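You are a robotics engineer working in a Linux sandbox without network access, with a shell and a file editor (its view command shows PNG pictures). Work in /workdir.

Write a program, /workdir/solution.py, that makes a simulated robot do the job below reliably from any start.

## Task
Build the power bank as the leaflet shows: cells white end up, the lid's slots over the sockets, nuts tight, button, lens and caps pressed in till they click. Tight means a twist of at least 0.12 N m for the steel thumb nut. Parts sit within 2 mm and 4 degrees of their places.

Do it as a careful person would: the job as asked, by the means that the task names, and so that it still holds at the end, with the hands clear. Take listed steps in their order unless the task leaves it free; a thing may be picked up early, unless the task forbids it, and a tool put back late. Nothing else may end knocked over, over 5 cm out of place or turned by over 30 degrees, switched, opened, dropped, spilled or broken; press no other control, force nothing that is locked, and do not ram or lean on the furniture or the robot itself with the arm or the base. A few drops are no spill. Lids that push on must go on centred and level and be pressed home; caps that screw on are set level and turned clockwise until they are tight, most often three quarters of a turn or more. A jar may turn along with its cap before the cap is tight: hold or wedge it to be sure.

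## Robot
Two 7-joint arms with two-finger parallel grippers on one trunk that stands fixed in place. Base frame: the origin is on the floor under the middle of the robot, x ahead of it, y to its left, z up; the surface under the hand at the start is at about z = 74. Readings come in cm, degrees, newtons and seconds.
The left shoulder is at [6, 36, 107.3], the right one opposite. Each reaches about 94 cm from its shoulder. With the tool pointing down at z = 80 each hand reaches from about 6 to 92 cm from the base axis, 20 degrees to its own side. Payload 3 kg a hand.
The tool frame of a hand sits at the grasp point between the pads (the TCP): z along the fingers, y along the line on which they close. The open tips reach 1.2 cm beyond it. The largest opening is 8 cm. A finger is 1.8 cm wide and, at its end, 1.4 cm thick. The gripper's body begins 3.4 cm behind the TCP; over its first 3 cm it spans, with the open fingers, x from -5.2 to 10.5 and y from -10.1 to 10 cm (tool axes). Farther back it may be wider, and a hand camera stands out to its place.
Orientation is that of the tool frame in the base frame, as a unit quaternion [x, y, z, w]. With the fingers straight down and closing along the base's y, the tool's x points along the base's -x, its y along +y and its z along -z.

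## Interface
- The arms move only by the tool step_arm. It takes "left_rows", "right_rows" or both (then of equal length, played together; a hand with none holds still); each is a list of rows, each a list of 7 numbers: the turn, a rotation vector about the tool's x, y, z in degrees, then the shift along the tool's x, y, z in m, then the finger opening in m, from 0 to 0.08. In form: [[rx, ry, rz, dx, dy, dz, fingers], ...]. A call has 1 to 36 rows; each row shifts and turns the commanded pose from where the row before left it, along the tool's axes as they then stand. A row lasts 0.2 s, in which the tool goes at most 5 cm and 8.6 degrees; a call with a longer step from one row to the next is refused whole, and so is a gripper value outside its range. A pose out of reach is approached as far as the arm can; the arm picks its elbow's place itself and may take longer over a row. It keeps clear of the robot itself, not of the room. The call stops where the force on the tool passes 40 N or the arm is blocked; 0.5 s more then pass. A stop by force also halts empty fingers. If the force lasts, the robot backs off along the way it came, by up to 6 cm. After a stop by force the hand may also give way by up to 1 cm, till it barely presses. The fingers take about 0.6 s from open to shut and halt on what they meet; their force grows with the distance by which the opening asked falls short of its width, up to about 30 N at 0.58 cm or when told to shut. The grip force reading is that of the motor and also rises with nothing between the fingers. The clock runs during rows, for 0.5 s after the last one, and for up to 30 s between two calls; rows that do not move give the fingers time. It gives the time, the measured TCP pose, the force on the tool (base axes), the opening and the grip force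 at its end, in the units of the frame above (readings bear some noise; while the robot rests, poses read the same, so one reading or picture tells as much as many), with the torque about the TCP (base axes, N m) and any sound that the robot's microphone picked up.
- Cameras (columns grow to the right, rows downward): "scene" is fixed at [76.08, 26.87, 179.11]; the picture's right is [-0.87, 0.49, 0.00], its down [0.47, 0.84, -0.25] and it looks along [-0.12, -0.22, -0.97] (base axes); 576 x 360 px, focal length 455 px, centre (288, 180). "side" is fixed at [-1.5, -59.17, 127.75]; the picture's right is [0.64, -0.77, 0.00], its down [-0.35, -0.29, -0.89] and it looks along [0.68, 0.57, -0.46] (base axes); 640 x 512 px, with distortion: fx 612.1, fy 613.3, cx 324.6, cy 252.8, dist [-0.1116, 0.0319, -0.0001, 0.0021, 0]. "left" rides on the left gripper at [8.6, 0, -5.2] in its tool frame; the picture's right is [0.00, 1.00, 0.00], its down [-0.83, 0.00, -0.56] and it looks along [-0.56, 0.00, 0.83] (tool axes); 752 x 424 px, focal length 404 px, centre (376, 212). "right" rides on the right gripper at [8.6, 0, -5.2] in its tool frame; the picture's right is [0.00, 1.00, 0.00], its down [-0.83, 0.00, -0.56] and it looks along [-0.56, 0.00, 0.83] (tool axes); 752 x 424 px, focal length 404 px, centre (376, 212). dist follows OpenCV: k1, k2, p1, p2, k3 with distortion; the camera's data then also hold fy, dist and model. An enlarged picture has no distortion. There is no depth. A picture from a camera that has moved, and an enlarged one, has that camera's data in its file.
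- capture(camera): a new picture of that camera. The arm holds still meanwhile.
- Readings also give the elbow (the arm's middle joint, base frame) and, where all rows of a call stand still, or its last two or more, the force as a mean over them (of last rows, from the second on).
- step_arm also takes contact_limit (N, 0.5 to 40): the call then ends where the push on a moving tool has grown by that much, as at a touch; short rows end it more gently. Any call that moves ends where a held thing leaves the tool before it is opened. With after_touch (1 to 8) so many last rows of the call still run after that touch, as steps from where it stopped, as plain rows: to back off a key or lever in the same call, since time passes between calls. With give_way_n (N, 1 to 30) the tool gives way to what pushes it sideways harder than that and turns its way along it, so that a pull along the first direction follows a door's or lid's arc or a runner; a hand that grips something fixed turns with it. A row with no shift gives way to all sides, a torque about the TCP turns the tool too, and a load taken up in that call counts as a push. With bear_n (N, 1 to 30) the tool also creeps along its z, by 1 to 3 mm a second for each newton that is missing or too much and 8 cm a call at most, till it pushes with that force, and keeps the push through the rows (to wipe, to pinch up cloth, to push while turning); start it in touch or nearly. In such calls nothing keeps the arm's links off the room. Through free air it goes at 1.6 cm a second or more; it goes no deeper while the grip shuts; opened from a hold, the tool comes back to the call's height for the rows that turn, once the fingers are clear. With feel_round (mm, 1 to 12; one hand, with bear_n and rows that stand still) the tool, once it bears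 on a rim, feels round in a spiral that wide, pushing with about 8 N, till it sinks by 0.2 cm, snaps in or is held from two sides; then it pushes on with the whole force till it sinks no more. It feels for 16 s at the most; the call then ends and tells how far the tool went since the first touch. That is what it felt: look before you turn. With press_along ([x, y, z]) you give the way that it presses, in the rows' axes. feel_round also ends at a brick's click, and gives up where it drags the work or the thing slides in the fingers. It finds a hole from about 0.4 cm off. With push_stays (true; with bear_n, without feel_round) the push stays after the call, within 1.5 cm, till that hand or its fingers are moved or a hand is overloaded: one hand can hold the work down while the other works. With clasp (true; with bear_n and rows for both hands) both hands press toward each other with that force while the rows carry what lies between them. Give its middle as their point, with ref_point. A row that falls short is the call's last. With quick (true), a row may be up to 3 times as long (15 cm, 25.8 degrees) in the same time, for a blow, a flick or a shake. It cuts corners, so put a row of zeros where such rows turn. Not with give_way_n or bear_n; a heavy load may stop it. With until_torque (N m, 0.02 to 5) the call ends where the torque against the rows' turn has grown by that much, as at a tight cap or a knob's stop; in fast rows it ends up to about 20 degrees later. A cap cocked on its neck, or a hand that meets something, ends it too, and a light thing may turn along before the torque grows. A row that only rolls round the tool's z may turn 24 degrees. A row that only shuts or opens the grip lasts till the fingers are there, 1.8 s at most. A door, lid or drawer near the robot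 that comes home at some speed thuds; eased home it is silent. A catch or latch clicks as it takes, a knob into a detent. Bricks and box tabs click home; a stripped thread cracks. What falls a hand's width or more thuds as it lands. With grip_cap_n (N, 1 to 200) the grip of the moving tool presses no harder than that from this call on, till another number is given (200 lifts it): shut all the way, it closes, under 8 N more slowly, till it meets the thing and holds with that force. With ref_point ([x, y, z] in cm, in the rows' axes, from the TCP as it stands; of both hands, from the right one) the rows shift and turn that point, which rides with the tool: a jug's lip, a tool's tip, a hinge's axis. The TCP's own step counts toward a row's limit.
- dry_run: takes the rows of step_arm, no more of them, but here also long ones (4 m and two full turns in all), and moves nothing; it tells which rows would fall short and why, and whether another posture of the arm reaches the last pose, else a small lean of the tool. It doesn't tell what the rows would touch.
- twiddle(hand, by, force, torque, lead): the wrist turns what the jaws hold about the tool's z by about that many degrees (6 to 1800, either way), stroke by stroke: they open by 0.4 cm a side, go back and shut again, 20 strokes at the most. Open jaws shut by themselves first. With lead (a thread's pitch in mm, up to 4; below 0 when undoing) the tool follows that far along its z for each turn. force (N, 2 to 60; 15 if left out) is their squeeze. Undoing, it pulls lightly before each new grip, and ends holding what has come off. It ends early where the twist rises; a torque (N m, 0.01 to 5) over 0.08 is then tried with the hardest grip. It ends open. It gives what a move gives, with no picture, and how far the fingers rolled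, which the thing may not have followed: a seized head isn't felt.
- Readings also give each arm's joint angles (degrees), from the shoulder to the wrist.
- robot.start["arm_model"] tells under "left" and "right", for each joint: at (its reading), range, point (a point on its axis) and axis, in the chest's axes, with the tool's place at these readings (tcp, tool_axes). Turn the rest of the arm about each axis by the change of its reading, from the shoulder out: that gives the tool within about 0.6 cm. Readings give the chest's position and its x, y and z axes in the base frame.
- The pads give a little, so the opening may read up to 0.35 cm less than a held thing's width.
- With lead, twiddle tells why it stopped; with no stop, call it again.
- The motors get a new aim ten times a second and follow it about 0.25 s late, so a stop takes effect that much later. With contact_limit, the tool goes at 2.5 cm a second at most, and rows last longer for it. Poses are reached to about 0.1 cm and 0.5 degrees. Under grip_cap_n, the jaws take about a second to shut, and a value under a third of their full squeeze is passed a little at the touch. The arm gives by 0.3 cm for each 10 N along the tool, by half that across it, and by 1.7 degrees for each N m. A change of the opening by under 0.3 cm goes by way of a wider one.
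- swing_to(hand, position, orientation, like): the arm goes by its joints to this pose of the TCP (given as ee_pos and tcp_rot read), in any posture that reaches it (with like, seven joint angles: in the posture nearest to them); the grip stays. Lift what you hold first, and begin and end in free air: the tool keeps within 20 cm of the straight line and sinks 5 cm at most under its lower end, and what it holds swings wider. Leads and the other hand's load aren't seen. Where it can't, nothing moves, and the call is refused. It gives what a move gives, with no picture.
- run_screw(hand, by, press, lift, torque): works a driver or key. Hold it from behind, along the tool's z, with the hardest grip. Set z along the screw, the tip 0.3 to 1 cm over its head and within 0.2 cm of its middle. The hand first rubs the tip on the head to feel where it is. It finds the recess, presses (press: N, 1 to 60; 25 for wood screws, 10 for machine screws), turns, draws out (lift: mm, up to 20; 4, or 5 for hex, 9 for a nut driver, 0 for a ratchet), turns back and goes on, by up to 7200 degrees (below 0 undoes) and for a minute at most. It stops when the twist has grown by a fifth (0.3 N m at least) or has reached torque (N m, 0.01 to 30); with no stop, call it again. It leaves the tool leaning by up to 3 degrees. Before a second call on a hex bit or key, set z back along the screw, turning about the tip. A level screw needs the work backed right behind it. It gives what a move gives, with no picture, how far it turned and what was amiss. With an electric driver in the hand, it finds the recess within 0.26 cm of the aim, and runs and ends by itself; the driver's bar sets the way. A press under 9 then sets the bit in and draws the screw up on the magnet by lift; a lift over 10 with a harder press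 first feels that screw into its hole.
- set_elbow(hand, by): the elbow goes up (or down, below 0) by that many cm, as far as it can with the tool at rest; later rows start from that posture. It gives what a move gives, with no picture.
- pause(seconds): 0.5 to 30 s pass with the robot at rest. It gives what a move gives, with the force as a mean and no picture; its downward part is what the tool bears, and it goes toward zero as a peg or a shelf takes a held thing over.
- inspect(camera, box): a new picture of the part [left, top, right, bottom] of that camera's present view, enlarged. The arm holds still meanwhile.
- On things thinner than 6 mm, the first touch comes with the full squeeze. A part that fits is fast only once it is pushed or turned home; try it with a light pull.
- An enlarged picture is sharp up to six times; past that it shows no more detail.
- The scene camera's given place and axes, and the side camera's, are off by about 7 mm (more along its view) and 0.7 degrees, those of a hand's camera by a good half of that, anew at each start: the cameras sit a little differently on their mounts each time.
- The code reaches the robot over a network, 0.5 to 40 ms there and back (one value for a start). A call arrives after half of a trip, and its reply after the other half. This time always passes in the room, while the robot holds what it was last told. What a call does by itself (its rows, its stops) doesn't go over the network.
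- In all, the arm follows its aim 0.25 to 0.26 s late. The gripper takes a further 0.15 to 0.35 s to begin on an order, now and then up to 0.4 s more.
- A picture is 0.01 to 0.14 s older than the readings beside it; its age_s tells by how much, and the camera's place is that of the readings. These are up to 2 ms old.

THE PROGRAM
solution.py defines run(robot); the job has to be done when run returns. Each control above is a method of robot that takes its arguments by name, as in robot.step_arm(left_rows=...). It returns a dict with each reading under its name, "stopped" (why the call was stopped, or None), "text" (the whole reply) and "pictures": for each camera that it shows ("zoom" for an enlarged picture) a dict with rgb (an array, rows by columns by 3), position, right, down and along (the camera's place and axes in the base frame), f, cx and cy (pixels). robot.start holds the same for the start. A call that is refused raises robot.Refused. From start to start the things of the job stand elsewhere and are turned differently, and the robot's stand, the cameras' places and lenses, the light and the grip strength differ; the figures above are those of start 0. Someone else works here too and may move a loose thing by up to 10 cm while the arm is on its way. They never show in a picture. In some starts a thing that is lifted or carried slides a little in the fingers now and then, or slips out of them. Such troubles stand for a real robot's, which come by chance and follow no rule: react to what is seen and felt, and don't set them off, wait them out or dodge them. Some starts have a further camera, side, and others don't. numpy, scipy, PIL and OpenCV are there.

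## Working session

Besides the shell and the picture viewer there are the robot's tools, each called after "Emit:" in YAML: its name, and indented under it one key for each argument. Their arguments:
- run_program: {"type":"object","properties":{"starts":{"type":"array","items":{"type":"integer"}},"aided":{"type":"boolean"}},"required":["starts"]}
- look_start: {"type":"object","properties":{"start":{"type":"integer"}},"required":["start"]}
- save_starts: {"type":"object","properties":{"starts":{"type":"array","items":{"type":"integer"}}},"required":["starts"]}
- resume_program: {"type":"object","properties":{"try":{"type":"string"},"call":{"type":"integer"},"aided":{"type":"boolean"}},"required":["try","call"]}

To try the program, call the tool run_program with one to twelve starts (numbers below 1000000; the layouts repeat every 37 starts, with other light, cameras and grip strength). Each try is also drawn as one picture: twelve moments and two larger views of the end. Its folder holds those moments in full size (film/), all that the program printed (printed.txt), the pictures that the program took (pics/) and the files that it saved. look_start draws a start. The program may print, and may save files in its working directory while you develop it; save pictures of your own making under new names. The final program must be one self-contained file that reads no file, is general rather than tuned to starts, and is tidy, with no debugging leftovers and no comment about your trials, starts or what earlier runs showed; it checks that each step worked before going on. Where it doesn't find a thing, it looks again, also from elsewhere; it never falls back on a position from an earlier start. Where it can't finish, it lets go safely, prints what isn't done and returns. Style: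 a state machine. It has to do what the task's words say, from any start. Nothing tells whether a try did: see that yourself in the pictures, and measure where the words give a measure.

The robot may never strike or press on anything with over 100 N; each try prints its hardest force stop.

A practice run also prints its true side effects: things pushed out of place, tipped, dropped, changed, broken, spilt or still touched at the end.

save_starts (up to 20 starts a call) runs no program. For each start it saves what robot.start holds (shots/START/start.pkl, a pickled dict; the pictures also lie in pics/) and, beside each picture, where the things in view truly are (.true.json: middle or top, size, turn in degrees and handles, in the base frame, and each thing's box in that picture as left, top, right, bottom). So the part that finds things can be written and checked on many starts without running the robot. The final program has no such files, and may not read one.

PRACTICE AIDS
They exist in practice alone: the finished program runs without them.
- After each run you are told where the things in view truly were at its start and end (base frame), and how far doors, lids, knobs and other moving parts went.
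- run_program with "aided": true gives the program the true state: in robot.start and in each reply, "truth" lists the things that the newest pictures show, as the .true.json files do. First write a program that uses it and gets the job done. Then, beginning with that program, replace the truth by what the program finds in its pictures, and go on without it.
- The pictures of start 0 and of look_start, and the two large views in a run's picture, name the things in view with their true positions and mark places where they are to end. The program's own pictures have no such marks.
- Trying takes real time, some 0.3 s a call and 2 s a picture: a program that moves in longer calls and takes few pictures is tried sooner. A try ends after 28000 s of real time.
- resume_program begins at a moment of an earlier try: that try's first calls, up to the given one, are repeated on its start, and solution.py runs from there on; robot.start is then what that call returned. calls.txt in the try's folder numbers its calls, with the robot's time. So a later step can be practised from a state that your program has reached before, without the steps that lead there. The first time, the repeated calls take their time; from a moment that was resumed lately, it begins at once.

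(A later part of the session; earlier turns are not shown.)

Emit:
run_program:
  starts: [343,344,345,346,347,348,349,350,351,352]
  aided: true

```text
start 343: the program ran to its end; ended at 1531 s after 847 calls; force stops 0; side effects: none; picture: runs/054_start343/film.png
truly, at the start (base frame, cm): lithium cell middle [62.8, 38.8, 77.2], turned 81.0 degrees; lithium cell middle [60.6, 30.2, 77.6], turned -43.0 degrees; lithium cell middle [45.4, 16.4, 77.2], turned 103.0 degrees; lithium cell middle [60.6, 21.4, 77.6], turned 51.0 degrees; lithium cell middle [65.4, 34.6, 77.6], turned 98.0 degrees; lithium cell middle [65.4, 30.2, 77.6], turned 145.0 degrees; lithium cell middle [65.4, 25.8, 77.6], turned -168.0 degrees; lithium cell middle [56.8, 7.9, 77.2], turned 49.0 degrees; upright charging board middle [76.2, -12.0, 77.4], turned -90.0 degrees; contact bar middle [65.4, -21.7, 75.8], turned 42.0 degrees; contact bar middle [80.2, -36.7, 74.4], turned -165.0 degrees; socket board middle [67.5, -12.0, 76.7], turned -90.0 degrees; aluminium sleeve middle [81.7, 40.6, 77.9], turned 67.0 degrees; power bank lid middle [74.5, -26.0, 76.5], turned -90.0 degrees; steel thumb nut middle [53.4, -23.7, 74.6], turned 140.0 degrees; steel thumb nut middle [70.8, 16.1, 74.6], turned -161.0 degrees
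truly, at the end (base frame, cm): lithium cell middle [70.6, 6.0, 78.3], turned 37.0 degrees; lithium cell middle [67.4, 3.9, 78.3], turned -73.0 degrees; lithium cell middle [70.6, 1.8, 78.3], turned 28.0 degrees; lithium cell middle [70.6, 3.9, 78.3], turned 21.0 degrees; lithium cell middle [67.4, 8.1, 78.3], turned 144.0 degrees; lithium cell middle [67.4, 6.0, 78.3], turned 115.0 degrees; lithium cell middle [67.4, 1.8, 78.3], turned -123.0 degrees; lithium cell middle [70.6, 8.1, 78.3], turned 94.0 degrees; upright charging board middle [69.1, 5.0, 78.1], turned -90.0 degrees; contact bar middle [70.6, 5.0, 81.4], turned 90.0 degrees; contact bar middle [67.4, 5.0, 81.4], turned -89.0 degrees; socket board middle [69.0, 4.9, 82.4], turned -90.0 degrees; aluminium sleeve middle [69.0, 5.0, 79.0], turned 90.0 degrees; power bank lid middle [69.0, 5.0, 83.2], turned -89.0 degrees; steel thumb nut middle [69.0, 8.8, 84.2], turned 165.0 degrees; steel thumb nut middle [69.0, 1.2, 84.2], turned 17.0 degrees
The power bank is built.
judge
1531s calls 846 cpu 96 MB 388; #526 the nut didn't come along: stopped in row 4 (left hand): the held thing lef

start 344: the program ran to its end; ended at 1775 s after 1095 calls; force stops 0; side effects: none; picture: runs/054_start344/film.png
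truly, at the start (base frame, cm): lithium cell middle [50.8, 37.1, 77.2], turned 27.0 degrees; lithium cell middle [55.1, 19.4, 77.6], turned -11.0 degrees; lithium cell middle [54.7, 13.2, 77.2], turned 28.0 degrees; lithium cell middle [59.8, 12.0, 77.6], turned 83.0 degrees; lithium cell middle [71.7, 37.7, 77.2], turned -74.0 degrees; lithium cell middle [59.1, 22.0, 77.6], turned 177.0 degrees; lithium cell middle [73.1, 11.7, 77.2], turned 93.0 degrees; lithium cell middle [77.5, 16.8, 77.2], turned -46.0 degrees; upright charging board middle [76.2, -17.0, 77.4], turned -90.0 degrees; contact bar middle [86.1, -32.0, 74.4], turned 70.0 degrees; contact bar middle [50.4, -2.5, 74.4], turned 83.0 degrees; socket board middle [67.5, -17.0, 76.7], turned -90.0 degrees; aluminium sleeve middle [90.0, 28.5, 77.9], turned -39.0 degrees; power bank lid middle [74.5, -31.0, 76.5], turned -90.0 degrees; steel thumb nut middle [58.6, -27.9, 76.0], turned 171.0 degrees; steel thumb nut middle [72.3, -43.6, 74.6], turned -49.0 degrees
truly, at the end (base frame, cm): lithium cell middle [70.6, 3.2, 78.3], turned 43.0 degrees; lithium cell middle [67.3, 3.2, 78.3], turned -87.0 degrees; lithium cell middle [70.6, -3.1, 78.3], turned -31.0 degrees; lithium cell middle [67.3, 1.1, 78.3], turned 80.0 degrees; lithium cell middle [67.4, -1.0, 78.3], turned -114.0 degrees; lithium cell middle [67.3, -3.2, 78.3], turned -140.0 degrees; lithium cell middle [70.6, -1.0, 78.3], turned 64.0 degrees; lithium cell middle [70.6, 1.1, 78.3], turned -76.0 degrees; upright charging board middle [68.9, 0.0, 78.1], turned -90.0 degrees; contact bar middle [67.3, 0.0, 81.4], turned 90.0 degrees; contact bar middle [70.6, 0.1, 81.4], turned 89.0 degrees; socket board middle [69.0, 0.0, 82.4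], turned -90.0 degrees; aluminium sleeve middle [69.0, 0.0, 79.0], turned -90.0 degrees; power bank lid middle [69.0, 0.0, 83.2], turned -90.0 degrees; steel thumb nut middle [69.0, 3.8, 84.2], turned 150.0 degrees; steel thumb nut middle [69.0, -3.8, 84.2], turned -55.0 degrees
The power bank is built.
judge
1774s calls 1094 cpu 102 MB 370; #152 the cell didn't come along: stopped in row 2 (left hand): the held thing le; #412 the left hand was stopped on its way: stopped in row 3 (left hand): the hel; #497 the right hand was stopped on its way: stopped (right hand): the held thing; #728 the left hand was stopped on its way: stopped in row 20 (left hand): the he

start 345: the program ran to its end; ended at 1511 s after 904 calls; force stops 0; side effects: none; picture: runs/054_start345/film.png
truly, at the start (base frame, cm): lithium cell middle [60.8, 30.1, 77.2], turned -143.0 degrees; lithium cell middle [54.8, 18.5, 77.2], turned 137.0 degrees; lithium cell middle [62.6, 9.9, 77.6], turned -1.0 degrees; lithium cell middle [55.3, 0.3, 77.2], turned -3.0 degrees; lithium cell middle [56.7, 28.1, 77.2], turned -123.0 degrees; lithium cell middle [67.8, 13.8, 77.6], turned 140.0 degrees; lithium cell middle [67.4, 9.4, 77.6], turned -173.0 degrees; lithium cell middle [64.7, -0.7, 77.2], turned 177.0 degrees; upright charging board middle [76.2, -27.0, 77.4], turned -90.0 degrees; contact bar middle [79.8, -15.8, 74.4], turned -151.0 degrees; contact bar middle [81.4, -31.9, 74.4], turned 102.0 degrees; socket board middle [67.5, -27.0, 76.7], turned -90.0 degrees; aluminium sleeve middle [77.9, -0.4, 77.9], turned 106.0 degrees; power bank lid middle [74.5, -41.0, 76.5], turned -90.0 degrees; steel thumb nut middle [58.5, -15.3, 74.6], turned 43.0 degrees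; steel thumb nut middle [60.1, -4.8, 74.6], turned -65.0 degrees
truly, at the end (base frame, cm): lithium cell middle [67.4, -6.9, 78.3], turned -123.0 degrees; lithium cell middle [70.6, -13.2, 78.3], turned 84.0 degrees; lithium cell middle [70.6, -11.1, 78.3], turned 33.0 degrees; lithium cell middle [70.6, -9.0, 78.3], turned 11.0 degrees; lithium cell middle [67.4, -13.2, 78.3], turned -80.0 degrees; lithium cell middle [67.4, -9.0, 78.3], turned 133.0 degrees; lithium cell middle [67.4, -11.1, 78.3], turned 176.0 degrees; lithium cell middle [70.7, -6.9, 78.3], turned 101.0 degrees; upright charging board middle [69.0, -10.0, 78.1], turned -91.0 degrees; contact bar middle [70.6, -10.1, 81.4], turned -90.0 degrees; contact bar middle [67.4, -10.0, 81.4], turned 89.0 degrees; socket board middle [69.0, -10.0, 82.4], turned -91.0 degrees; aluminium sleeve middle [69.0, -10.0, 79.0], turned 89.0 degrees; power bank lid middle [69.0, -10.0, 83.2], turned -91.0 degrees; steel thumb nut middle [69.0, -6.2, 84.2], turned 29.0 degrees; steel thumb nut middle [69.0, -13.8, 84.2], turned -36.0 degrees
The power bank is built.
judge
1511s calls 903 cpu 112 MB 392; #499 the right hand was stopped on its way: stopped in row 19 (right hand): the

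start 346: the program ran to its end; ended at 1825 s after 1109 calls; force stops 0; side effects: none; picture: runs/054_start346/film.png
truly, at the start (base frame, cm): lithium cell middle [63.4, 39.9, 77.2], turned 147.0 degrees; lithium cell middle [62.8, 14.3, 77.6], turned -13.0 degrees; lithium cell middle [65.0, 10.4, 77.6], turned 34.0 degrees; lithium cell middle [67.2, 6.6, 77.6], turned 81.0 degrees; lithium cell middle [93.3, 19.6, 77.2], turned 158.0 degrees; lithium cell middle [67.0, 16.7, 77.6], turned 175.0 degrees; lithium cell middle [69.2, 12.8, 77.6], turned -138.0 degrees; lithium cell middle [78.7, 3.3, 77.2], turned -83.0 degrees; upright charging board middle [76.2, -22.0, 77.4], turned -90.0 degrees; contact bar middle [48.3, -31.0, 74.4], turned 171.0 degrees; contact bar middle [44.2, -17.8, 74.4], turned 99.0 degrees; socket board middle [67.5, -22.0, 76.7], turned -90.0 degrees; aluminium sleeve middle [50.0, -2.6, 77.9], turned 5.0 degrees; power bank lid middle [74.5, -36.0, 76.5], turned -90.0 degrees; steel thumb nut middle [58.9, -9.7, 74.6], turned 15.0 degrees; steel thumb nut middle [53.6, -46.6, 74.6], turned 113.0 degrees
truly, at the end (base frame, cm): lithium cell middle [70.7, -1.9, 78.3], turned 146.0 degrees; lithium cell middle [70.6, -6.1, 78.3], turned -13.0 degrees; lithium cell middle [70.6, -4.0, 78.3], turned 33.0 degrees; lithium cell middle [70.6, -8.2, 78.3], turned 41.0 degrees; lithium cell middle [67.3, -6.1, 78.3], turned 115.0 degrees; lithium cell middle [67.4, -1.9, 78.3], turned 70.0 degrees; lithium cell middle [67.3, -8.2, 78.3], turned -96.0 degrees; lithium cell middle [67.4, -4.0, 78.3], turned -123.0 degrees; upright charging board middle [68.9, -5.0, 78.1], turned -90.0 degrees; contact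 bar middle [67.4, -5.1, 81.4], turned -90.0 degrees; contact bar middle [70.6, -5.1, 81.4], turned 90.0 degrees; socket board middle [69.0, -5.1, 82.4], turned -90.0 degrees; aluminium sleeve middle [69.0, -5.0, 79.0], turned 90.0 degrees; power bank lid middle [69.0, -5.0, 83.2], turned -90.0 degrees; steel thumb nut middle [69.0, -8.8, 84.2], turned 11.0 degrees; steel thumb nut middle [69.0, -1.2, 84.2], turned 119.0 degrees
The power bank is built.
judge
1825s calls 1108 cpu 137 MB 404; #596 the socket board is not to be made out in the fingers; #950 the right hand didn't get hold of the cap; #979 the right hand was stopped on its way: stopped in row 8 (right hand): the h

start 347: the program ran to its end; ended at 1555 s after 892 calls; force stops 0; side effects: none; picture: runs/054_start347/film.png
truly, at the start (base frame, cm): lithium cell middle [59.4, 20.2, 77.2], turned -134.0 degrees; lithium cell middle [64.4, 17.7, 77.6], turned -18.0 degrees; lithium cell middle [66.2, 13.7, 77.6], turned 29.0 degrees; lithium cell middle [68.1, 9.7, 77.6], turned 76.0 degrees; lithium cell middle [84.8, 20.4, 77.2], turned -138.0 degrees; lithium cell middle [68.7, 19.8, 77.6], turned 170.0 degrees; lithium cell middle [70.6, 15.8, 77.6], turned -143.0 degrees; lithium cell middle [84.9, -10.4, 77.2], turned -27.0 degrees; upright charging board middle [81.2, -27.0, 77.4], turned -90.0 degrees; contact bar middle [66.3, -58.5, 74.4], turned -177.0 degrees; contact bar middle [58.4, -26.7, 75.3], turned 149.0 degrees; socket board middle [72.5, -27.0, 76.7], turned -90.0 degrees; aluminium sleeve middle [61.2, -5.1, 77.9], turned -27.0 degrees; power bank lid middle [79.5, -41.0, 76.5], turned -90.0 degrees; steel thumb nut middle [52.3, -38.2, 74.6],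 turned 10.0 degrees; steel thumb nut middle [86.4, -21.4, 74.6], turned 99.0 degrees
truly, at the end (base frame, cm): lithium cell middle [75.7, -6.8, 78.3], turned 136.0 degrees; lithium cell middle [75.7, -11.0, 78.3], turned 15.0 degrees; lithium cell middle [75.7, -8.9, 78.3], turned 34.0 degrees; lithium cell middle [75.7, -13.1, 78.3], turned 21.0 degrees; lithium cell middle [72.4, -11.0, 78.3], turned 132.0 degrees; lithium cell middle [72.4, -8.9, 78.3], turned 121.0 degrees; lithium cell middle [72.4, -6.9, 78.3], turned -108.0 degrees; lithium cell middle [72.4, -13.2, 78.3], turned -56.0 degrees; upright charging board middle [74.1, -10.0, 78.1], turned -90.0 degrees; contact bar middle [75.7, -10.0, 81.4], turned -90.0 degrees; contact bar middle [72.4, -10.0, 81.4], turned -90.0 degrees; socket board middle [74.0, -10.0, 82.4], turned -90.0 degrees; aluminium sleeve middle [74.0, -10.0, 79.0], turned -90.0 degrees; power bank lid middle [74.0, -10.0, 83.2], turned -90.0 degrees; steel thumb nut middle [74.0, -6.2, 84.2], turned 9.0 degrees; steel thumb nut middle [74.0, -13.8, 84.2], turned 111.0 degrees
The power bank is built.
judge
1555s calls 891 cpu 108 MB 377; #248 the cell didn't come along: stopped in row 2 (left hand): the held thing le; #563 the sleeve didn't come along: stopped in row 2 (right hand): the held thing

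start 348: the program ran to its end; ended at 1498 s after 838 calls; force stops 0; side effects: none; picture: runs/054_start348/film.png
truly, at the start (base frame, cm): lithium cell middle [61.5, 18.0, 77.2], turned 99.0 degrees; lithium cell middle [69.8, 14.1, 77.6], turned -54.0 degrees; lithium cell middle [69.0, 9.8, 77.6], turned -7.0 degrees; lithium cell middle [68.2, 5.5, 77.6], turned 40.0 degrees; lithium cell middle [82.5, 21.3, 77.2], turned 111.0 degrees; lithium cell middle [74.6, 13.2, 77.6], turned 134.0 degrees; lithium cell middle [73.7, 8.9, 77.6], turned -179.0 degrees; lithium cell middle [84.2, 0.7, 77.2], turned -144.0 degrees; upright charging board middle [86.2, -27.0, 77.4], turned -90.0 degrees; contact bar middle [66.0, -20.8, 75.5], turned -59.0 degrees; contact bar middle [61.6, -47.7, 74.4], turned 35.0 degrees; socket board middle [77.5, -27.0, 76.7], turned -90.0 degrees; aluminium sleeve middle [86.0, 11.4, 77.9], turned -131.0 degrees; power bank lid middle [84.5, -41.0, 76.5], turned -90.0 degrees; steel thumb nut middle [55.7, -21.3, 74.6], turned -179.0 degrees; steel thumb nut middle [64.8, -38.0, 74.6], turned -3.0 degrees
truly, at the end (base frame, cm): lithium cell middle [80.6, -6.8, 78.3], turned 8.0 degrees; lithium cell middle [77.4, -13.1, 78.3], turned -88.0 degrees; lithium cell middle [80.7, -8.9, 78.3], turned 5.0 degrees; lithium cell middle [80.7, -13.1, 78.3], turned -10.0 degrees; lithium cell middle [77.4, -6.8, 78.3], turned 157.0 degrees; lithium cell middle [77.4, -9.0, 78.3], turned 99.0 degrees; lithium cell middle [80.6, -11.0, 78.3], turned -124.0 degrees; lithium cell middle [77.4, -11.0, 78.3], turned 146.0 degrees; upright charging board middle [78.9, -10.0, 78.1], turned -90.0 degrees; contact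 bar middle [77.4, -9.9, 81.4], turned -90.0 degrees; contact bar middle [80.6, -10.0, 81.4], turned 90.0 degrees; socket board middle [79.0, -9.9, 82.4], turned -90.0 degrees; aluminium sleeve middle [79.0, -10.0, 79.0], turned -90.0 degrees; power bank lid middle [79.1, -9.9, 83.2], turned -90.0 degrees; steel thumb nut middle [79.0, -6.2, 84.2], turned 149.0 degrees; steel thumb nut middle [79.0, -13.8, 84.2], turned 15.0 degrees
The power bank is built.
judge
1498s calls 837 cpu 78 MB 368; #430 the contact bar lies otherwise than it was thought to; #456 the socket board lies otherwise than it was thought to; #539 the lid lies otherwise than it was thought to

start 349: the program ran to its end; ended at 1503 s after 834 calls; force stops 0; side effects: none; picture: runs/054_start349/film.png
truly, at the start (base frame, cm): lithium cell middle [46.2, 34.4, 77.2], turned 115.0 degrees; lithium cell middle [42.5, 27.7, 77.2], turned -7.0 degrees; lithium cell middle [60.3, 25.4, 77.6], turned 5.0 degrees; lithium cell middle [60.4, 21.0, 77.6], turned 52.0 degrees; lithium cell middle [52.9, 32.1, 77.2], turned 5.0 degrees; lithium cell middle [74.7, 24.4, 77.2], turned -90.0 degrees; lithium cell middle [65.1, 25.5, 77.6], turned -167.0 degrees; lithium cell middle [79.3, 16.4, 77.2], turned 116.0 degrees; upright charging board middle [76.2, -12.0, 77.4], turned -90.0 degrees; contact bar middle [56.7, -19.2, 75.8], turned 132.0 degrees; contact bar middle [48.7, -26.7, 74.4], turned 11.0 degrees; socket board middle [67.5, -12.0, 76.7], turned -90.0 degrees; aluminium sleeve middle [79.7, 38.4, 77.9], turned -168.0 degrees; power bank lid middle [74.5, -26.0, 76.5], turned -90.0 degrees; steel thumb nut middle [85.5, -23.4, 74.6], turned 180.0 degrees;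 steel thumb nut middle [59.0, 9.0, 74.6], turned -132.0 degrees
truly, at the end (base frame, cm): lithium cell middle [70.7, 8.1, 78.3], turned 131.0 degrees; lithium cell middle [70.6, 1.8, 78.3], turned -81.0 degrees; lithium cell middle [67.4, 6.1, 78.3], turned -11.0 degrees; lithium cell middle [67.4, 1.8, 78.3], turned 96.0 degrees; lithium cell middle [70.7, 6.0, 78.3], turned -39.0 degrees; lithium cell middle [70.6, 3.9, 78.3], turned -119.0 degrees; lithium cell middle [67.4, 3.9, 78.3], turned 177.0 degrees; lithium cell middle [67.4, 8.1, 78.3], turned 177.0 degrees; upright charging board middle [69.1, 5.0, 78.1], turned -90.0 degrees; contact bar middle [70.6, 5.0, 81.4], turned 90.0 degrees; contact bar middle [67.4, 5.0, 81.4], turned 90.0 degrees; socket board middle [69.0, 5.0, 82.4], turned -90.0 degrees; aluminium sleeve middle [69.0, 5.0, 79.0], turned 89.0 degrees; power bank lid middle [69.0, 5.0, 83.2], turned -90.0 degrees; steel thumb nut middle [69.0, 1.2, 84.2], turned -156.0 degrees; steel thumb nut middle [69.0, 8.8, 84.2], turned 165.0 degrees
The power bank is built.
judge
1503s calls 833 cpu 125 MB 371

start 350: the program ran to its end; ended at 1839 s after 1379 calls; force stops 0; side effects: none; picture: runs/054_start350/film.png
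truly, at the start (base frame, cm): lithium cell middle [70.5, 28.6, 77.2], turned -141.0 degrees; lithium cell middle [59.9, 5.8, 77.2], turned 69.0 degrees; lithium cell middle [65.6, 10.8, 77.6], turned 4.0 degrees; lithium cell middle [65.6, 6.4, 77.6], turned 51.0 degrees; lithium cell middle [80.0, 6.8, 77.2], turned 99.0 degrees; lithium cell middle [86.8, 15.2, 77.2], turned 5.0 degrees; lithium cell middle [70.8, -0.5, 77.2], turned 69.0 degrees; lithium cell middle [84.3, -7.6, 77.2], turned -130.0 degrees; upright charging board middle [81.2, -27.0, 77.4], turned -90.0 degrees; contact bar middle [58.2, -44.5, 75.1], turned -63.0 degrees; contact bar middle [87.5, -24.0, 74.4], turned 97.0 degrees; socket board middle [72.5, -27.0, 76.7], turned -90.0 degrees; aluminium sleeve middle [49.1, -5.6, 77.9], turned 170.0 degrees; power bank lid middle [79.5, -41.0, 76.5], turned -90.0 degrees; steel thumb nut middle [64.5, -27.9, 76.0], turned 95.0 degrees; steel thumb nut middle [53.7, -20.2, 74.6], turned 140.0 degrees
truly, at the end (base frame, cm): lithium cell middle [72.3, -6.9, 78.3], turned -96.0 degrees; lithium cell middle [75.6, -13.2, 78.3], turned 10.0 degrees; lithium cell middle [75.6, -11.1, 78.3], turned 4.0 degrees; lithium cell middle [75.6, -9.0, 78.3], turned 66.0 degrees; lithium cell middle [72.3, -13.2, 78.3], turned 113.0 degrees; lithium cell middle [72.3, -9.0, 78.3], turned 64.0 degrees; lithium cell middle [75.6, -6.9, 78.3], turned -7.0 degrees; lithium cell middle [72.3, -11.1, 78.3], turned 153.0 degrees; upright charging board middle [74.1, -10.1, 78.1], turned -90.0 degrees; contact bar middle [72.3, -10.0, 82.0], turned -90.0 degrees; contact bar middle [75.6, -10.1, 81.4], turned -90.0 degrees; socket board middle [74.1, -10.1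, 82.8], turned -90.0 degrees; aluminium sleeve middle [73.9, -10.1, 79.0], turned 90.0 degrees; power bank lid middle [52.4, -2.0, 74.3], turned -100.0 degrees; steel thumb nut middle [64.5, -27.9, 76.0], turned 96.0 degrees; steel thumb nut middle [53.7, -20.2, 74.6], turned 140.0 degrees
Stopped because the lid doesn't get to its place. Not put in: 1 x lid, 2 x nut, 1 x button, 1 x lens, 2 x cap.
1839s calls 1378 cpu 158 MB 389; #508 the contact bar lies otherwise than it was thought to; #723 the socket board doesn't go into its place; #994 the lid doesn't go into its place; #1210 the lid doesn't go into its place; #1373 the lid doesn't get to its place

start 351: the program ran to its end; ended at 1580 s after 924 calls; force stops 0; side effects: none; picture: runs/054_start351/film.png
truly, at the start (base frame, cm): lithium cell middle [47.5, 32.7, 77.2], turned -51.0 degrees; lithium cell middle [62.0, 28.2, 77.6], turned -43.0 degrees; lithium cell middle [51.3, 23.3, 77.2], turned 123.0 degrees; lithium cell middle [55.7, 13.4, 77.2], turned -63.0 degrees; lithium cell middle [71.1, 40.8, 77.2], turned 156.0 degrees; lithium cell middle [66.8, 28.2, 77.6], turned 145.0 degrees; lithium cell middle [66.8, 23.8, 77.6], turned -168.0 degrees; lithium cell middle [77.3, 21.0, 77.2], turned 117.0 degrees; upright charging board middle [76.2, -12.0, 77.4], turned -90.0 degrees; contact bar middle [79.1, 4.0, 74.4], turned 128.0 degrees; contact bar middle [46.4, -13.8, 74.4], turned -63.0 degrees; socket board middle [67.5, -12.0, 76.7], turned -90.0 degrees; aluminium sleeve middle [77.6, 27.5, 77.9], turned 9.0 degrees; power bank lid middle [74.5, -26.0, 76.5], turned -90.0 degrees; steel thumb nut middle [73.7, -3.4, 74.6], turned -147.0 degrees; steel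 thumb nut middle [41.5, -24.1, 74.6], turned 61.0 degrees
truly, at the end (base frame, cm): lithium cell middle [70.6, 3.9, 78.3], turned -96.0 degrees; lithium cell middle [67.4, 6.1, 78.3], turned -55.0 degrees; lithium cell middle [70.7, 8.1, 78.3], turned 153.0 degrees; lithium cell middle [70.6, 1.8, 78.3], turned -124.0 degrees; lithium cell middle [70.7, 6.0, 78.3], turned 111.0 degrees; lithium cell middle [67.3, 3.9, 78.3], turned 115.0 degrees; lithium cell middle [67.4, 1.9, 78.3], turned -123.0 degrees; lithium cell middle [67.4, 8.1, 78.3], turned 56.0 degrees; upright charging board middle [69.1, 4.9, 78.1], turned -90.0 degrees; contact bar middle [70.7, 5.0, 81.4], turned -91.0 degrees; contact bar middle [67.4, 5.0, 81.4], turned -90.0 degrees; socket board middle [69.0, 5.0, 82.4], turned -90.0 degrees; aluminium sleeve middle [69.0, 5.0, 79.0], turned -91.0 degrees; power bank lid middle [69.0, 5.0, 83.2], turned -91.0 degrees; steel thumb nut middle [69.0, 1.2, 84.2], turned 137.0 degrees; steel thumb nut middle [69.0, 8.8, 84.2], turned 54.0 degrees
The power bank is built.
judge
1580s calls 923 cpu 97 MB 377; #514 the right hand was stopped on its way: stopped in row 16 (right hand): the ; #569 the lid didn't come along: stopped in row 4 (right hand): the held thing le

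start 352: the program ran to its end; ended at 1419 s after 829 calls; force stops 0; side effects: none; picture: runs/054_start352/film.png
truly, at the start (base frame, cm): lithium cell middle [57.1, 29.0, 77.2], turned 167.0 degrees; lithium cell middle [65.5, 21.7, 77.6], turned -42.0 degrees; lithium cell middle [54.6, 8.5, 77.2], turned 101.0 degrees; lithium cell middle [52.7, 1.7, 77.2], turned 116.0 degrees; lithium cell middle [77.7, 36.0, 77.2], turned 50.0 degrees; lithium cell middle [77.1, 29.2, 77.2], turned 19.0 degrees; lithium cell middle [70.3, 17.4, 77.6], turned -167.0 degrees; lithium cell middle [70.3, 13.0, 77.6], turned -120.0 degrees; upright charging board middle [78.1, -20.3, 77.4], turned -98.0 degrees; contact bar middle [57.4, -31.9, 75.8], turned 117.0 degrees; contact bar middle [59.2, -14.6, 75.8], turned -106.0 degrees; socket board middle [69.5, -19.0, 76.7], turned -98.0 degrees; aluminium sleeve middle [48.4, 28.3, 77.9], turned -84.0 degrees; power bank lid middle [74.4, -33.9, 76.5], turned -98.0 degrees; steel thumb nut middle [61.1, -6.1, 74.6], turned -87.0 degrees; steel thumb nut middle [70.1, -25.9, 76.0], turned 162.0 degrees
truly, at the end (base frame, cm): lithium cell middle [72.4, 3.2, 78.3], turned -132.0 degrees; lithium cell middle [72.3, -1.0, 78.3], turned -55.0 degrees; lithium cell middle [75.6, -3.2, 78.3], turned 42.0 degrees; lithium cell middle [75.6, -1.0, 78.3], turned 118.0 degrees; lithium cell middle [75.7, 3.1, 78.3], turned 65.0 degrees; lithium cell middle [75.7, 1.0, 78.3], turned -28.0 degrees; lithium cell middle [72.4, -3.1, 78.3], turned -123.0 degrees; lithium cell middle [72.3, 1.1, 78.3], turned -136.0 degrees; upright charging board middle [73.9, 0.0, 78.1], turned -90.0 degrees; contact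 bar middle [72.3, 0.0, 81.4], turned 90.0 degrees; contact bar middle [75.6, 0.0, 81.4], turned -90.0 degrees; socket board middle [74.0, 0.0, 82.4], turned -90.0 degrees; aluminium sleeve middle [74.0, 0.0, 79.0], turned -91.0 degrees; power bank lid middle [74.0, 0.0, 83.2], turned -90.0 degrees; steel thumb nut middle [74.0, 3.8, 84.2], turned -78.0 degrees; steel thumb nut middle [74.0, -3.8, 84.2], turned 138.0 degrees
The power bank is built.
judge
1419s calls 828 cpu 81 MB 368
```

```bash
cd /workdir; P='route|look|SLID|!!|stock|heard|left the tool|in tool|identify|as thought|== .*(choose|check|enter)' W=190 dev/ev 054_start350 470 730 | head -120
```

```text
== #472 705s check contact bar(9)
 look#473 place contact bar score 0.98 moved [0.06 0.04 -0.05 -0.16 0.51 -0.22]
== #473 705s choose contact bar(10)
 route ('contact bar', '+z~40', ([58.15, -44.48, 75.01])) pickRt0y117o3.60^0.00c17.0 > put_downRt0y87o3.60^0.00c5.0
 look#478 hover contact bar score 0.99 moved [0.06 0.01 -0. -0.03 -0.03 0.09]
 route ('contact bar', '+z~40', ([52. , 11. , 75.04])) put_downRt0y87o1.80^0.00c5.0
== #494 739s choose contact bar(10)
 identify 2 views contact bar@[52. 11. 75.] s1.00 -> contact bar+y@[52.3 10.9 75. ] 0.90 col 0.94
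 look#500 examine contact bar score 0.90 moved [0.46 -0.17 0.32 -2.67 -50.84 0.16]
== #500 745s choose contact bar(10)
 route ('contact bar', '+y', ([52.31, 10.87, 75.02])) pickLt28y-93o2.26^0.00c5.8 > hand_overRt45y28o3.40^0.00c6.6 > carryRt0y90o3.10^0.61c2.4
 look#508 hover contact bar score 0.98 moved [0.04 0.03 0.01 -0. 0.08 0. ]
!! SETBACK the contact bar lies otherwise than it was thought to
 route ('contact bar', '-y', ([52.35, 10.91, 75.05])) pickLt28y-93o2.26^0.00c5.8 > hand_overRt45y-28o3.40^0.00c7.8 > carryRt0y90o3.10^0.61c2.3
 look#511 hover contact bar score 0.92 moved [-0. 0.04 0. 0. 0.05 -0.1 ]
 route ('contact bar', '+z~45', ([52., -2., 88.])) hand_overRt45y-28o3.40^0.00c7.8 > carryRt0y90o3.10^0.61c2.3
 look#525 two contact bar score 0.69 moved [-0.04 0.09 0.07 0.22 0.08 0.38]
 as thought 0.40 True in tool [-0.05 -0. -0.1 0.22 0.22 -0.32]
 route ('contact bar', '+z', ([72.35, -10.02, 81.41])) carryRt0y90o3.10^0.66c2.5
 look#538 hand contact bar score 0.47 moved [0.02 0.02 -0.02 -0. -0.68 0. ]
 as thought 0.47 
== #538 809s enter contact bar(10)
== #545 819s check contact bar(10)
 look#546 place contact bar score 0.59 moved [-0.02 -0.02 0.6 -0.08 -0.28 -0.16]
 look#552 place contact bar score 0.40 moved [-0.02 -0.08 -0.07 0.2 0.04 -0.01]
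== #552 824s choose socket board(11)
 route ('socket board', '+z', ([72.53, -26.99, 76.6 ])) pickRt0y90o6.40^0.00c0.2 > carryRt0y90o6.40^0.70c1.9
 look#555 hover socket board score 0.94 moved [0.02 -0.02 -0.01 -0.04 -0.05 0.17]
 route ('socket board', '+z', ([74. , -10.02, 82.3 ])) carryRt0y90o6.40^0.70c1.9
 look#564 hand socket board score 0.97 moved [0.01 0.02 -0. 0.36 -0.37 0.11]
 as thought 0.97 
== #564 842s enter socket board(11)
 look#584 two socket board score 0.87 moved [0.02 -0.01 -0.01 -0.66 0.08 0.03]
 as thought 0.87 True in tool [-0.03 -0.01 0. 0.65 -0.16 0.03]
 route ('socket board', '+z', ([74. , -10.02, 82.3 ])) carryRt1y90o6.40^0.73c2.0
 look#590 hand socket board score 0.96 moved [0. 0.01 0. 0.33 0.24 0.11]
 as thought 0.96 
== #590 878s enter socket board(11)
 route ('socket board', '+z', ([74. , -10.02, 82.3 ])) carryRt1y90o6.40^0.73c2.0
 look#604 hand socket board score 0.96 moved [0. 0.01 0. 0.32 0.24 0.11]
 as thought 0.96 
== #604 894s enter socket board(11)
 route ('socket board', '+z', ([74. , -10.02, 82.3 ])) carryRt1y90o6.40^0.73c2.0
 look#622 hand socket board score 0.95 moved [0. 0.01 0. 0.31 0.23 0.1 ]
 as thought 0.95 
== #622 914s enter socket board(11)
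 look#643 two socket board score 0.91 moved [0.02 -0.01 -0.01 -0.02 -0.15 -0.17]
 as thought 0.91 True in tool [-0.02 -0.01 0. -0.06 -0.22 0.02]
 route ('socket board', '+z', ([74. , -10.02, 82.3 ])) carryRt1y90o6.40^0.73c2.0
== #648 950s enter socket board(11)
 route ('socket board', '+z', ([74. , -10.02, 82.3 ])) carryRt1y90o6.40^0.73c2.0
== #662 967s enter socket board(11)
 route ('socket board', '+z', ([74. , -10.02, 82.3 ])) carryRt1y90o6.40^0.73c2.0
== #677 985s enter socket board(11)
 look#698 two socket board score 0.84 moved [-0.01 0.01 0.01 0.07 0.15 0.18]
 as thought 0.83 True in tool [0.01 0.01 0. 0.02 0.24 -0.02]
 route ('socket board', '+z', ([74. , -10.02, 82.3 ])) carryRt1y90o6.40^0.72c2.0
== #703 1021s enter socket board(11)
!! SETBACK the socket board doesn't go into its place
```

```bash
cd /workdir; W=200 dev/lg 054_start350 500 553; cat dev/lk.py; python3 dev/lk.py 054_start350:500,508,511,525,538,546,552
```

```text
 look#500 examine contact bar score 0.90 moved [0.46 -0.17 0.32 -2.67 -50.84 0.16]
== #500 745s cpu118 choose contact bar(10)
== #500 745s cpu118 plan contact bar(10)
 route ('contact bar', '+y', ([52.31, 10.87, 75.02])) pickLt28y-93o2.26^0.00c5.8 > hand_overRt45y28o3.40^0.00c6.6 > carryRt0y90o3.10^0.61c2.4
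== #500 745s cpu119 pick contact bar(10)
 #501 750s step R1 47.20,11.40,18.61 err[-0.09 -0.12 -0.09] F[-0.6 0.1 0.1] w7.98 q56,23,-7,109,4,47,54 
 #502 752s swin R0 41.91,-48.05,34.04 err[-5.38 -59.57 15.34] F[-0.2 0.1 0.3] w7.98 q-18,-30,-1,147,0,63,-18 
 #504 754s step R5 41.95,-48.02,34.04 err[-0.05 -0.02 0.04] F[-0. -0.2 0.1] w7.98 q-18,-30,-1,147,0,63,-18 
 #505 757s swin L0 51.56,10.89,20.66 err[9.56 -37.11 -13.34] F[-0.3 0.2 -0.9] w3.34 q57,13,-22,122,-20,61,-40 
 #507 759s step L6 52.20,8.43,10.25 err[0.04 -0. 0.05] F[0.2 -0.1 -0.3] w3.22 q55,28,-18,118,-19,53,-41 
 look#508 hover contact bar score 0.98 moved [0.04 0.03 0.01 -0. 0.08 0. ]
!! SETBACK the contact bar lies otherwise than it was thought to
== #508 759s cpu119 plan contact bar(10)
 route ('contact bar', '-y', ([52.35, 10.91, 75.05])) pickLt28y-93o2.26^0.00c5.8 > hand_overRt45y-28o3.40^0.00c7.8 > carryRt0y90o3.10^0.61c2.3
== #508 759s cpu121 pick contact bar(10)
 #510 762s step L5 52.18,8.54,10.12 err[-0.02 0.07 -0.08] F[0.2 0.1 -0.8] w3.0 q56,28,-19,118,-18,52,-42 
 look#511 hover contact bar score 0.92 moved [-0. 0.04 0. 0. 0.05 -0.1 ]
 #512 764s step L3 52.18,8.55,10.13 err[-0.02 0.04 -0.07] F[-0.1 -0.2 -0.2] w2.36 q56,28,-19,118,-18,52,-42 
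 #513 767s step L15 52.22,8.59,3.05 err[0.02 0.08 0.03] F[-0.7 -0.2 0.1] w2.22 q54,37,-18,116,-18,45,-40 cl4.0 
 #514 769s step L5 52.23,8.56,2.54 err[0.03 0.05 0.02] F[0. 0.2 0. ] w2.22 q54,38,-17,116,-18,45,-40 cl4.0 
 #515 771s step L1 52.23,8.56,2.56 err[0.03 0.05 0.04] F[-0. -0.1 0. ] w0.82 q54,38,-17,116,-18,45,-40 {'grip_cap_n': 25.0} 
 #516 772s step L3 52.18,8.49,3.70 err[-0.02 -0.02 -0.02] F[-0.8 0.6 -0.4] w0.82 q54,36,-18,117,-18,46,-40 
 #517 773s step L4 52.21,8.64,10.26 err[0.01 0.13 0.06] F[-0.8 -0.3 -0.6] w0.82 q54,28,-18,118,-19,53,-42 
== #517 773s cpu121 plan contact bar(10)
 route ('contact bar', '+z~45', ([52., -2., 88.])) hand_overRt45y-28o3.40^0.00c7.8 > carryRt0y90o3.10^0.61c2.3
== #517 773s cpu121 hand_over contact bar(10)
 #519 780s step L26 50.56,-0.14,15.73 err[-0.03 0.13 -0. ] F[-0.1 -0. 0.3] w0.82 q-22,29,59,132,60,16,-208 
 #520 782s swin R0 54.04,-11.32,22.15 err[12.04 36.68 -11.85] F[0.1 0. -1.4] w7.98 q-27,8,46,134,61,42,-2 
 #522 785s step R5 54.04,-11.32,21.85 err[0.01 0.01 0.04] F[-0.2 -0.1 -0.1] w3.41 q-27,9,46,134,61,42,-2 
 #523 787s step R6 53.95,-6.40,16.91 err[-0.08 -0.02 0.05] F[0.4 0.3 -0.5] w3.41 q-20,20,47,131,62,30,-4 
 look#525 two contact bar score 0.69 moved [-0.04 0.09 0.07 0.22 0.08 0.38]
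 as thought 0.40 True in tool [-0.05 -0. -0.1 0.22 0.22 -0.32]
 #526 788s step R4 53.97,-5.12,15.86 err[-0.01 -0.03 0. ] F[-0.1 0.2 -0.2] w3.41 q-18,23,46,130,62,28,-4 
 #527 791s step R12 53.94,-3.34,14.17 err[-0.03 -0.02 0.08] F[-0. 0. -0.1] w3.41 q-16,28,46,128,62,24,-5 cl3.0 
 #528 792s step R2 54.00,-3.28,14.06 err[0.03 0.04 -0.03] F[-1. -0.2 1.2] w3.41 q-15,28,46,128,62,24,-5 cl3.0 
 #529 793s step R1 54.01,-3.29,14.05 err[0.04 0.03 -0.04] F[0. 0.1 -0.1] w2.16 q-15,28,46,128,62,24,-5 {'grip_cap_n': 25.0} 
 #530 795s step L3 50.55,-0.14,15.74 err[-0.04 0.13 0.01] F[0.1 -0. 0.2] w2.04 q-22,29,59,132,60,16,-208 
 #531 796s step L3 50.54,0.91,16.75 err[-0.05 0.12 -0.04] F[0.2 0.3 0.7] w2.04 q-28,29,64,134,56,16,-205 
 #532 797s step L2 50.55,7.10,23.06 err[-0.04 -0.06 -0.1 ] F[0.5 -1.7 0.1] w2.04 q-60,24,88,140,44,24,-195 
 #533 802s swin L0 42.01,47.95,34.03 err[-8.58 40.79 10.87] F[-0.7 -1.1 1.3] w2.04 q-18,-30,0,147,0,63,-18 
 #535 803s step L5 42.01,47.97,34.00 err[0.01 -0.03 0. ] F[0. 0.1 -0.1] w2.04 q-18,-30,0,147,0,63,-18 
== #535 803s cpu122 plan contact bar(10)
 route ('contact bar', '+z', ([72.35, -10.02, 81.41])) carryRt0y90o3.10^0.66c2.5
== #535 803s cpu122 carry contact bar(10)
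 #537 809s step R25 72.41,-7.66,12.79 err[0.06 0.02 -0.13] F[0.2 -0.4 -0.2] w2.16 q8,46,20,83,-18,54,-57 
 look#538 hand contact bar score 0.47 moved [0.02 0.02 -0.02 -0. -0.68 0. ]
 as thought 0.47 
== #538 809s cpu122 enter contact bar(10)
 #539 810s step R3 72.40,-7.66,12.79 err[0.05 0.02 -0.13] F[-0.1 0.1 -0.2] w2.16 q8,46,20,83,-18,54,-57 
 #540 811s step R2 72.40,-7.65,12.91 err[0.05 0.03 -0.01] F[0.3 0.5 0.4] w2.16 q8,46,20,83,-18,54,-58 
 #541 814s step R9 72.32,-7.73,9.46 err[-0.03 -0.05 0.03] F[-0.1 0. 0. ] w2.16 q8,49,19,83,-18,51,-57 cl4.0 
 #542 815s step R3 72.33,-7.73,9.21 err[-0.02 -0.05 0.07] F[-0.5 -0.2 0. ] w2.16 q8,49,19,83,-19,51,-57 cl4.0 
 #543 816s step R3 72.33,-7.73,9.22 err[-0.02 -0.05 0.08] F[0.1 0. -0.1] w3.07 q8,49,19,83,-18,51,-57 
 #544 817s step R2 72.33,-7.68,10.19 err[-0.02 0. 0.05] F[-0.9 0.4 0.2] w3.07 q8,48,19,83,-18,52,-57 
 #545 819s step R4 72.30,-7.69,13.21 err[-0.05 -0.01 0.07] F[-0.2 -0. 0.4] w3.07 q8,46,20,83,-18,54,-58 
== #545 819s cpu122 check contact bar(10)
 look#546 place contact bar score 0.59 moved [-0.02 -0.02 0.6 -0.08 -0.28 -0.16]
 #548 821s step R7 68.78,-18.03,23.29 err[-0.1 -0.04 -0.02] F[-0.3 -0.1 0.1] w7.99 q-8,20,25,114,-12,33,-70 
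 #551 824s step R16 62.03,-12.15,22.22 err[-0.04 -0.05 0.03] F[-0.4 0.1 0.1] w7.99 q11,13,12,124,-7,28,24 
 look#552 place contact bar score 0.40 moved [-0.02 -0.08 -0.07 0.2 0.04 -0.01]
== #552 824s cpu122 choose socket board(11)
== #552 824s cpu122 plan socket board(11)
 route ('socket board', '+z', ([72.53, -26.99, 76.6 ])) pickRt0y90o6.40^0.00c0.2 > carryRt0y90o6.40^0.70c1.9
== #552 824s cpu122 pick socket board(11)
exec(open('/workdir/dev/dv.py').read())
def stream(path):
    with open(path,'rb') as f:
        while True:
            try: yield pickle.load(f)
            except EOFError: return
def fatv(o):
    v=View(dict(o,rgb=cv2.imdecode(np.frombuffer(o['png'],np.uint8),1)),o['tool'],o['mount'],[(finger_solids(o['width']),o['tool'])]); v.width=o['width']; return v
def looks(run,ns=None,tag=None,kind=None):
    for L in stream(f'/workdir/runs/{run}/looks.pkl'):
        if (ns is None or L['n'] in ns) and (tag is None or L['tag']==tag) and (kind is None or L['kind']==kind):
            L['views']=[fatv(v) for v in L['views']]; L['k']=KIND[L['kind']]; yield L
def state(run,n,i=-1):
    import io
    g={f'k{i}':k for i,k in enumerate(KINDS)}; g.update({f's{i}':k.shape for i,k in enumerate(KINDS)}); g.update({f'step{i}':s for i,s in enumerate(STEPS)}); g.update(BASE=BASE,TRAY=TRAY,RACK=RACK,LEAFLET=LEAFLET)
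    class R:
        Refused=KeyError
        start=dict(pictures={h:dict(f=403.7,cx=376,cy=212,rgb=np.zeros((424,752,3))) for h in('left','right')},**{h+k:v for h in('left','right') for k,v in(('_ee_pos',[42,40,108]),('_tcp_rot',[0,1,0,0]),('_width',8),('_ft_force',[0,0,0]),('_joint angles',[0]*7))})
    J=Job(R); g.update(rig=J.rig,left=J.rig.left,right=J.rig.right)
    class U(pickle.Unpickler):
        def persistent_load(s,k): return globals()[k[6:]] if k.startswith('class:') else g[k]
    m,name,blob=[x for x in stream(f'/workdir/runs/{run}/states.pkl') if x[0]<=n][i]
    d=U(io.BytesIO(blob)).load(); J.__dict__.update(d['job'])
    for h in J.rig.hands: h.__dict__.update(d['hands'][h.name])
    return J
if __name__=='__main__' and len(sys.argv)>1 and sys.argv[0].endswith('lk.py'):
    ims=[]
    for a in sys.argv[1:]:
        run,ns=a.split(':')
        for L in looks(run,list(map(int,ns.split(',')))):
            for v in L['views']: ims.append(label(overlay(v,[(L['k'].shape,L['before'] if L['after'] is None else L['after'])],gain=1.2),f"{run[-3:]} #{L['n']} {L['tag']} {L['score']:.2f}"))
    grid(ims,2 if len(ims)<=4 else 3,scale=.8 if len(ims)<=4 else .62)
```

```bash
cd /workdir; cat src/c_models.py
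```

```text
# ----------------------------------------------------------------------------------------------
# The kit's dimensions. A part's frame has x along its length and z up, as it sits in the power bank.
# The base's frame stands on the table, with x to the robot's right and y away from it.
# ----------------------------------------------------------------------------------------------

TABLE = 74.0
STUD_X, STUD_TOP, THREAD_PITCH = 3.8, 10.27, 0.8      # the pitch in mm
ROW_Y, CELL_PITCH, POCKET_TOP = 1.65, 2.1, 2.6
RACK_HOLES = [(x, y) for x in (-6.6, -2.2, 2.2, 6.6) for y in (-2.4, 2.4)]
TRAY_HOLES = [-1.5, 3.0, 7.2, 11.2]                   # for the button, the lens and the two caps
FINGER_HALF_WIDTH, FINGER_THICKNESS, FINGER_TIP = 0.87, 1.43, 1.2


def base_shape():
    shape = Shape(0.27).box(0, 0, 0, 0.51, 12.38, 8.78, foot=False).block(0, 0, 0.5, 0.9, 9.6, 6.0)
    for s in (-1, 1):
        shape.box(s * 7.28, 0, 0, 0.23, 2.18, 2.355, foot=False).barrel(s * 7.405, 0, 0.23, 0.52, 0.458, rims=(0, 1))
        shape.box(s * 5.324, 0, 0.51, 0.985, 0.922, 3.965, foot=False)
        shape.box(0, s * 3.53, 0.51, 0.985, 5.97, 0.922, foot=False)
        shape.barrel(s * STUD_X, 0, 1.0, 10.04, 0.248, rims=(0, 0))
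        shape.barrel(s * STUD_X, 0, 10.04, STUD_TOP, 0.248, 0.103, rims=(0, 1))
        shape.rectangle(0, s * 1.646, 2.592, 8.452, 2.177).rectangle(0, s * 1.646, 1.076, 8.197, 0.716)
        for k in (-1, 1):
            shape.block(0, s * 1.646 + k * 1.04, 0.9, 2.592, 8.452, 0.1)
        for k in range(-2, 3):
            shape.block(k * 2.088, s * 1.646, 0.9, 2.592, 0.1, 2.177)
    return shape


def tray_shape():
    shape = Shape(0.6).box(0, 0, 0, 1.38, 27, 23, foot=False)
    shape.circle(TRAY_HOLES[0], -8.5, 1.38, 0.39).circle(TRAY_HOLES[1], -8.5, 1.38, 0.55)
    return shape.rectangle(TRAY_HOLES[2], -8.5, 1.38, 1.33, 0.58).rectangle(TRAY_HOLES[3], -8.5, 1.38, 1.33, 0.58)


def rack_shape():
    shape = Shape(0.45).box(0, 0, 0, 2.0, 18, 9.6, foot=False)
    for x, y in RACK_HOLES:
        shape.circle(x, y, 2.0, 0.95)
    return shape


def leaflet_shape():
    """The leaflet's leaning board with its printed frames; the origin is the middle of its foot."""
    shape = Shape(0.8).box(0, 14.85, -0.3, 0, 42, 29.7, foot=False)
    for y in (0.85, 9.6, 18.25):
        shape.line((-20.15, y, 0), (20.15, y, 0))
    for k in range(6):
        shape.line(((k - 2.5) * 8.07, 9.6 if k in (2, 4) else 0.85, 0), ((k - 2.5) * 8.07, 26.8, 0))
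    return shape.moved(shift(0, 0, 0.25) @ turn(EX, 60)).block(0, 9.7, 0, 0.2, 42, 19.4)


def finger_edges(opening):
    """The edges of a hand's own fingers that face its camera, in the tool's frame."""
    shape = Shape(0.08)
    for s in (-1, 1):
        pad = opening / 2
        for y in (pad + 0.948, pad + FINGER_THICKNESS):
            shape.line((FINGER_HALF_WIDTH, s * y, -0.4), (FINGER_HALF_WIDTH, s * y, 0.8))
        shape.line((FINGER_HALF_WIDTH, s * (pad + 0.1), -0.51), (FINGER_HALF_WIDTH, s * (pad + 0.9), -0.51))
        shape.line((0.7, s * (pad + 0.1), 1.146), (0.7, s * (pad + 1.25), 1.146))
    return shape


def finger_solids(opening):
    shape = Shape()
    for s in (-1, 1):
        shape.block(0, s * (opening / 2 + 0.68), -0.6, 1.1, 1.76, 1.54)
        shape.block(0, s * (opening / 2 + 1.2), -3.4, -0.5, 2.1, 2.6)
    return shape


def cell_shape():
    shape = Shape(0.12).barrel(0, 0, 0, 0.1, 0.77, 0.908, rims=(1, 0)).barrel(0, 0, 0.1, 6.4, 0.908, rims=(0, 0))
    return shape.barrel(0, 0, 6.4, 6.5, 0.908, 0.758, rims=(0, 1)).circle(0, 0, 6.5, 0.397)


def charger_shape():
    shape = Shape(0.15).box(0, 0, 0, 6.0, 5.78, 0.15)
    for s in (-1, 1):
        shape.box(s * 1.3, s * 0.23, 2.6, 3.8, 1.2, 0.3).box(-s * 0.9, s * 0.14, 2.72, 3.72, 1.0, 0.12)
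        shape.line((-2.1, s * 0.08, 0.77), (2.1, s * 0.08, 0.77))
    return shape


def bar_shape():
    shape = Shape(0.15).box(0, 0, 0, 0.86, 8.49, 2.2).rectangle(0, 0, 0.86, 7.6, 0.715)
    for k in range(4):
        shape.circle((k - 1.5) * CELL_PITCH, 0, 0.86, 0.213)
    return shape


def socket_board_shape():
    shape = Shape(0.15).box(0, 0, 0, 0.15, 8.8, 5.0, corner=0.35)
    shape.box(0, 0, 0.15, 0.917, 3.0, 1.39).box(-1.3, 1.7, 0.15, 0.69, 0.8, 0.8)
    for s in (-1, 1):
        shape.circle(s * STUD_X, 0, 0.15, 0.287).box(s * 1.3, -1.7, 0.15, 0.907, 1.36, 0.596)
    return shape


def sleeve_shape():
    shape = Shape(0.25)
    for z in (0, 7.73):
        shape.rectangle(0, 0, z, 9.57, 5.97, corner=0.55).rectangle(0, 0, z, 9.2, 5.6, corner=0.4)
    for s in (-1, 1):
        shape.block(0, s * 2.892, 0, 7.73, 9.1, 0.185).block(s * 4.692, 0, 0, 7.73, 0.185, 5.5)
        for t in (-1, 1):
            shape.barrel(s * 4.435, t * 2.635, 0, 7.73, 0.35, rims=(0, 0))
    return shape


def lid_shape():
    shape = Shape(0.15).box(0, 0, 0, 0.7, 9.6, 6.0, corner=0.5).rectangle(0, 0, 0.7, 2.99, 1.19)
    for z in (0, 0.7):
        shape.circle(-1.3, 1.7, z, 0.366).circle(1.3, 1.7, z, 0.518)
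        for s in (-1, 1):
            shape.circle(s * STUD_X, 0, z, 0.277).rectangle(s * 1.3, -1.7, z, 1.246, 0.506)
    return shape


def nut_shape():
    shape = Shape(0.07).barrel(0, 0, 0, 0.3, 0.56, rims=(1, 0)).barrel(0, 0, 0.3, 0.427, 0.82, 0.913, rims=(1, 0))
    shape.barrel(0, 0, 0.427, 1.173, 0.913, rims=(0, 0)).barrel(0, 0, 1.173, 1.3, 0.913, 0.82, rims=(0, 1))
    return shape.circle(0, 0, 1.3, 0.286).circle(0, 0, 0, 0.286)


def plug_shape(stem, head, top, crown):
    shape = Shape(0.07).barrel(0, 0, 0, 0.16, stem - 0.1, stem, rims=(1, 0)).barrel(0, 0, 0.16, 0.59, stem, rims=(0, 1))
    return shape.barrel(0, 0, 0.59, 1.275, head, rims=(1, top > 1.4)).barrel(0, 0, 1.275, top, head, crown, rims=(0, 1))


def cap_shape():
    shape = Shape(0.07, outline_only=True).box(0, 0, 0.637, 1.365, 1.55, 0.957).box(0, 0, 0.165, 0.637, 1.21, 0.46)
    return shape.box(0, 0, 0, 0.165, 1.01, 0.26)
```

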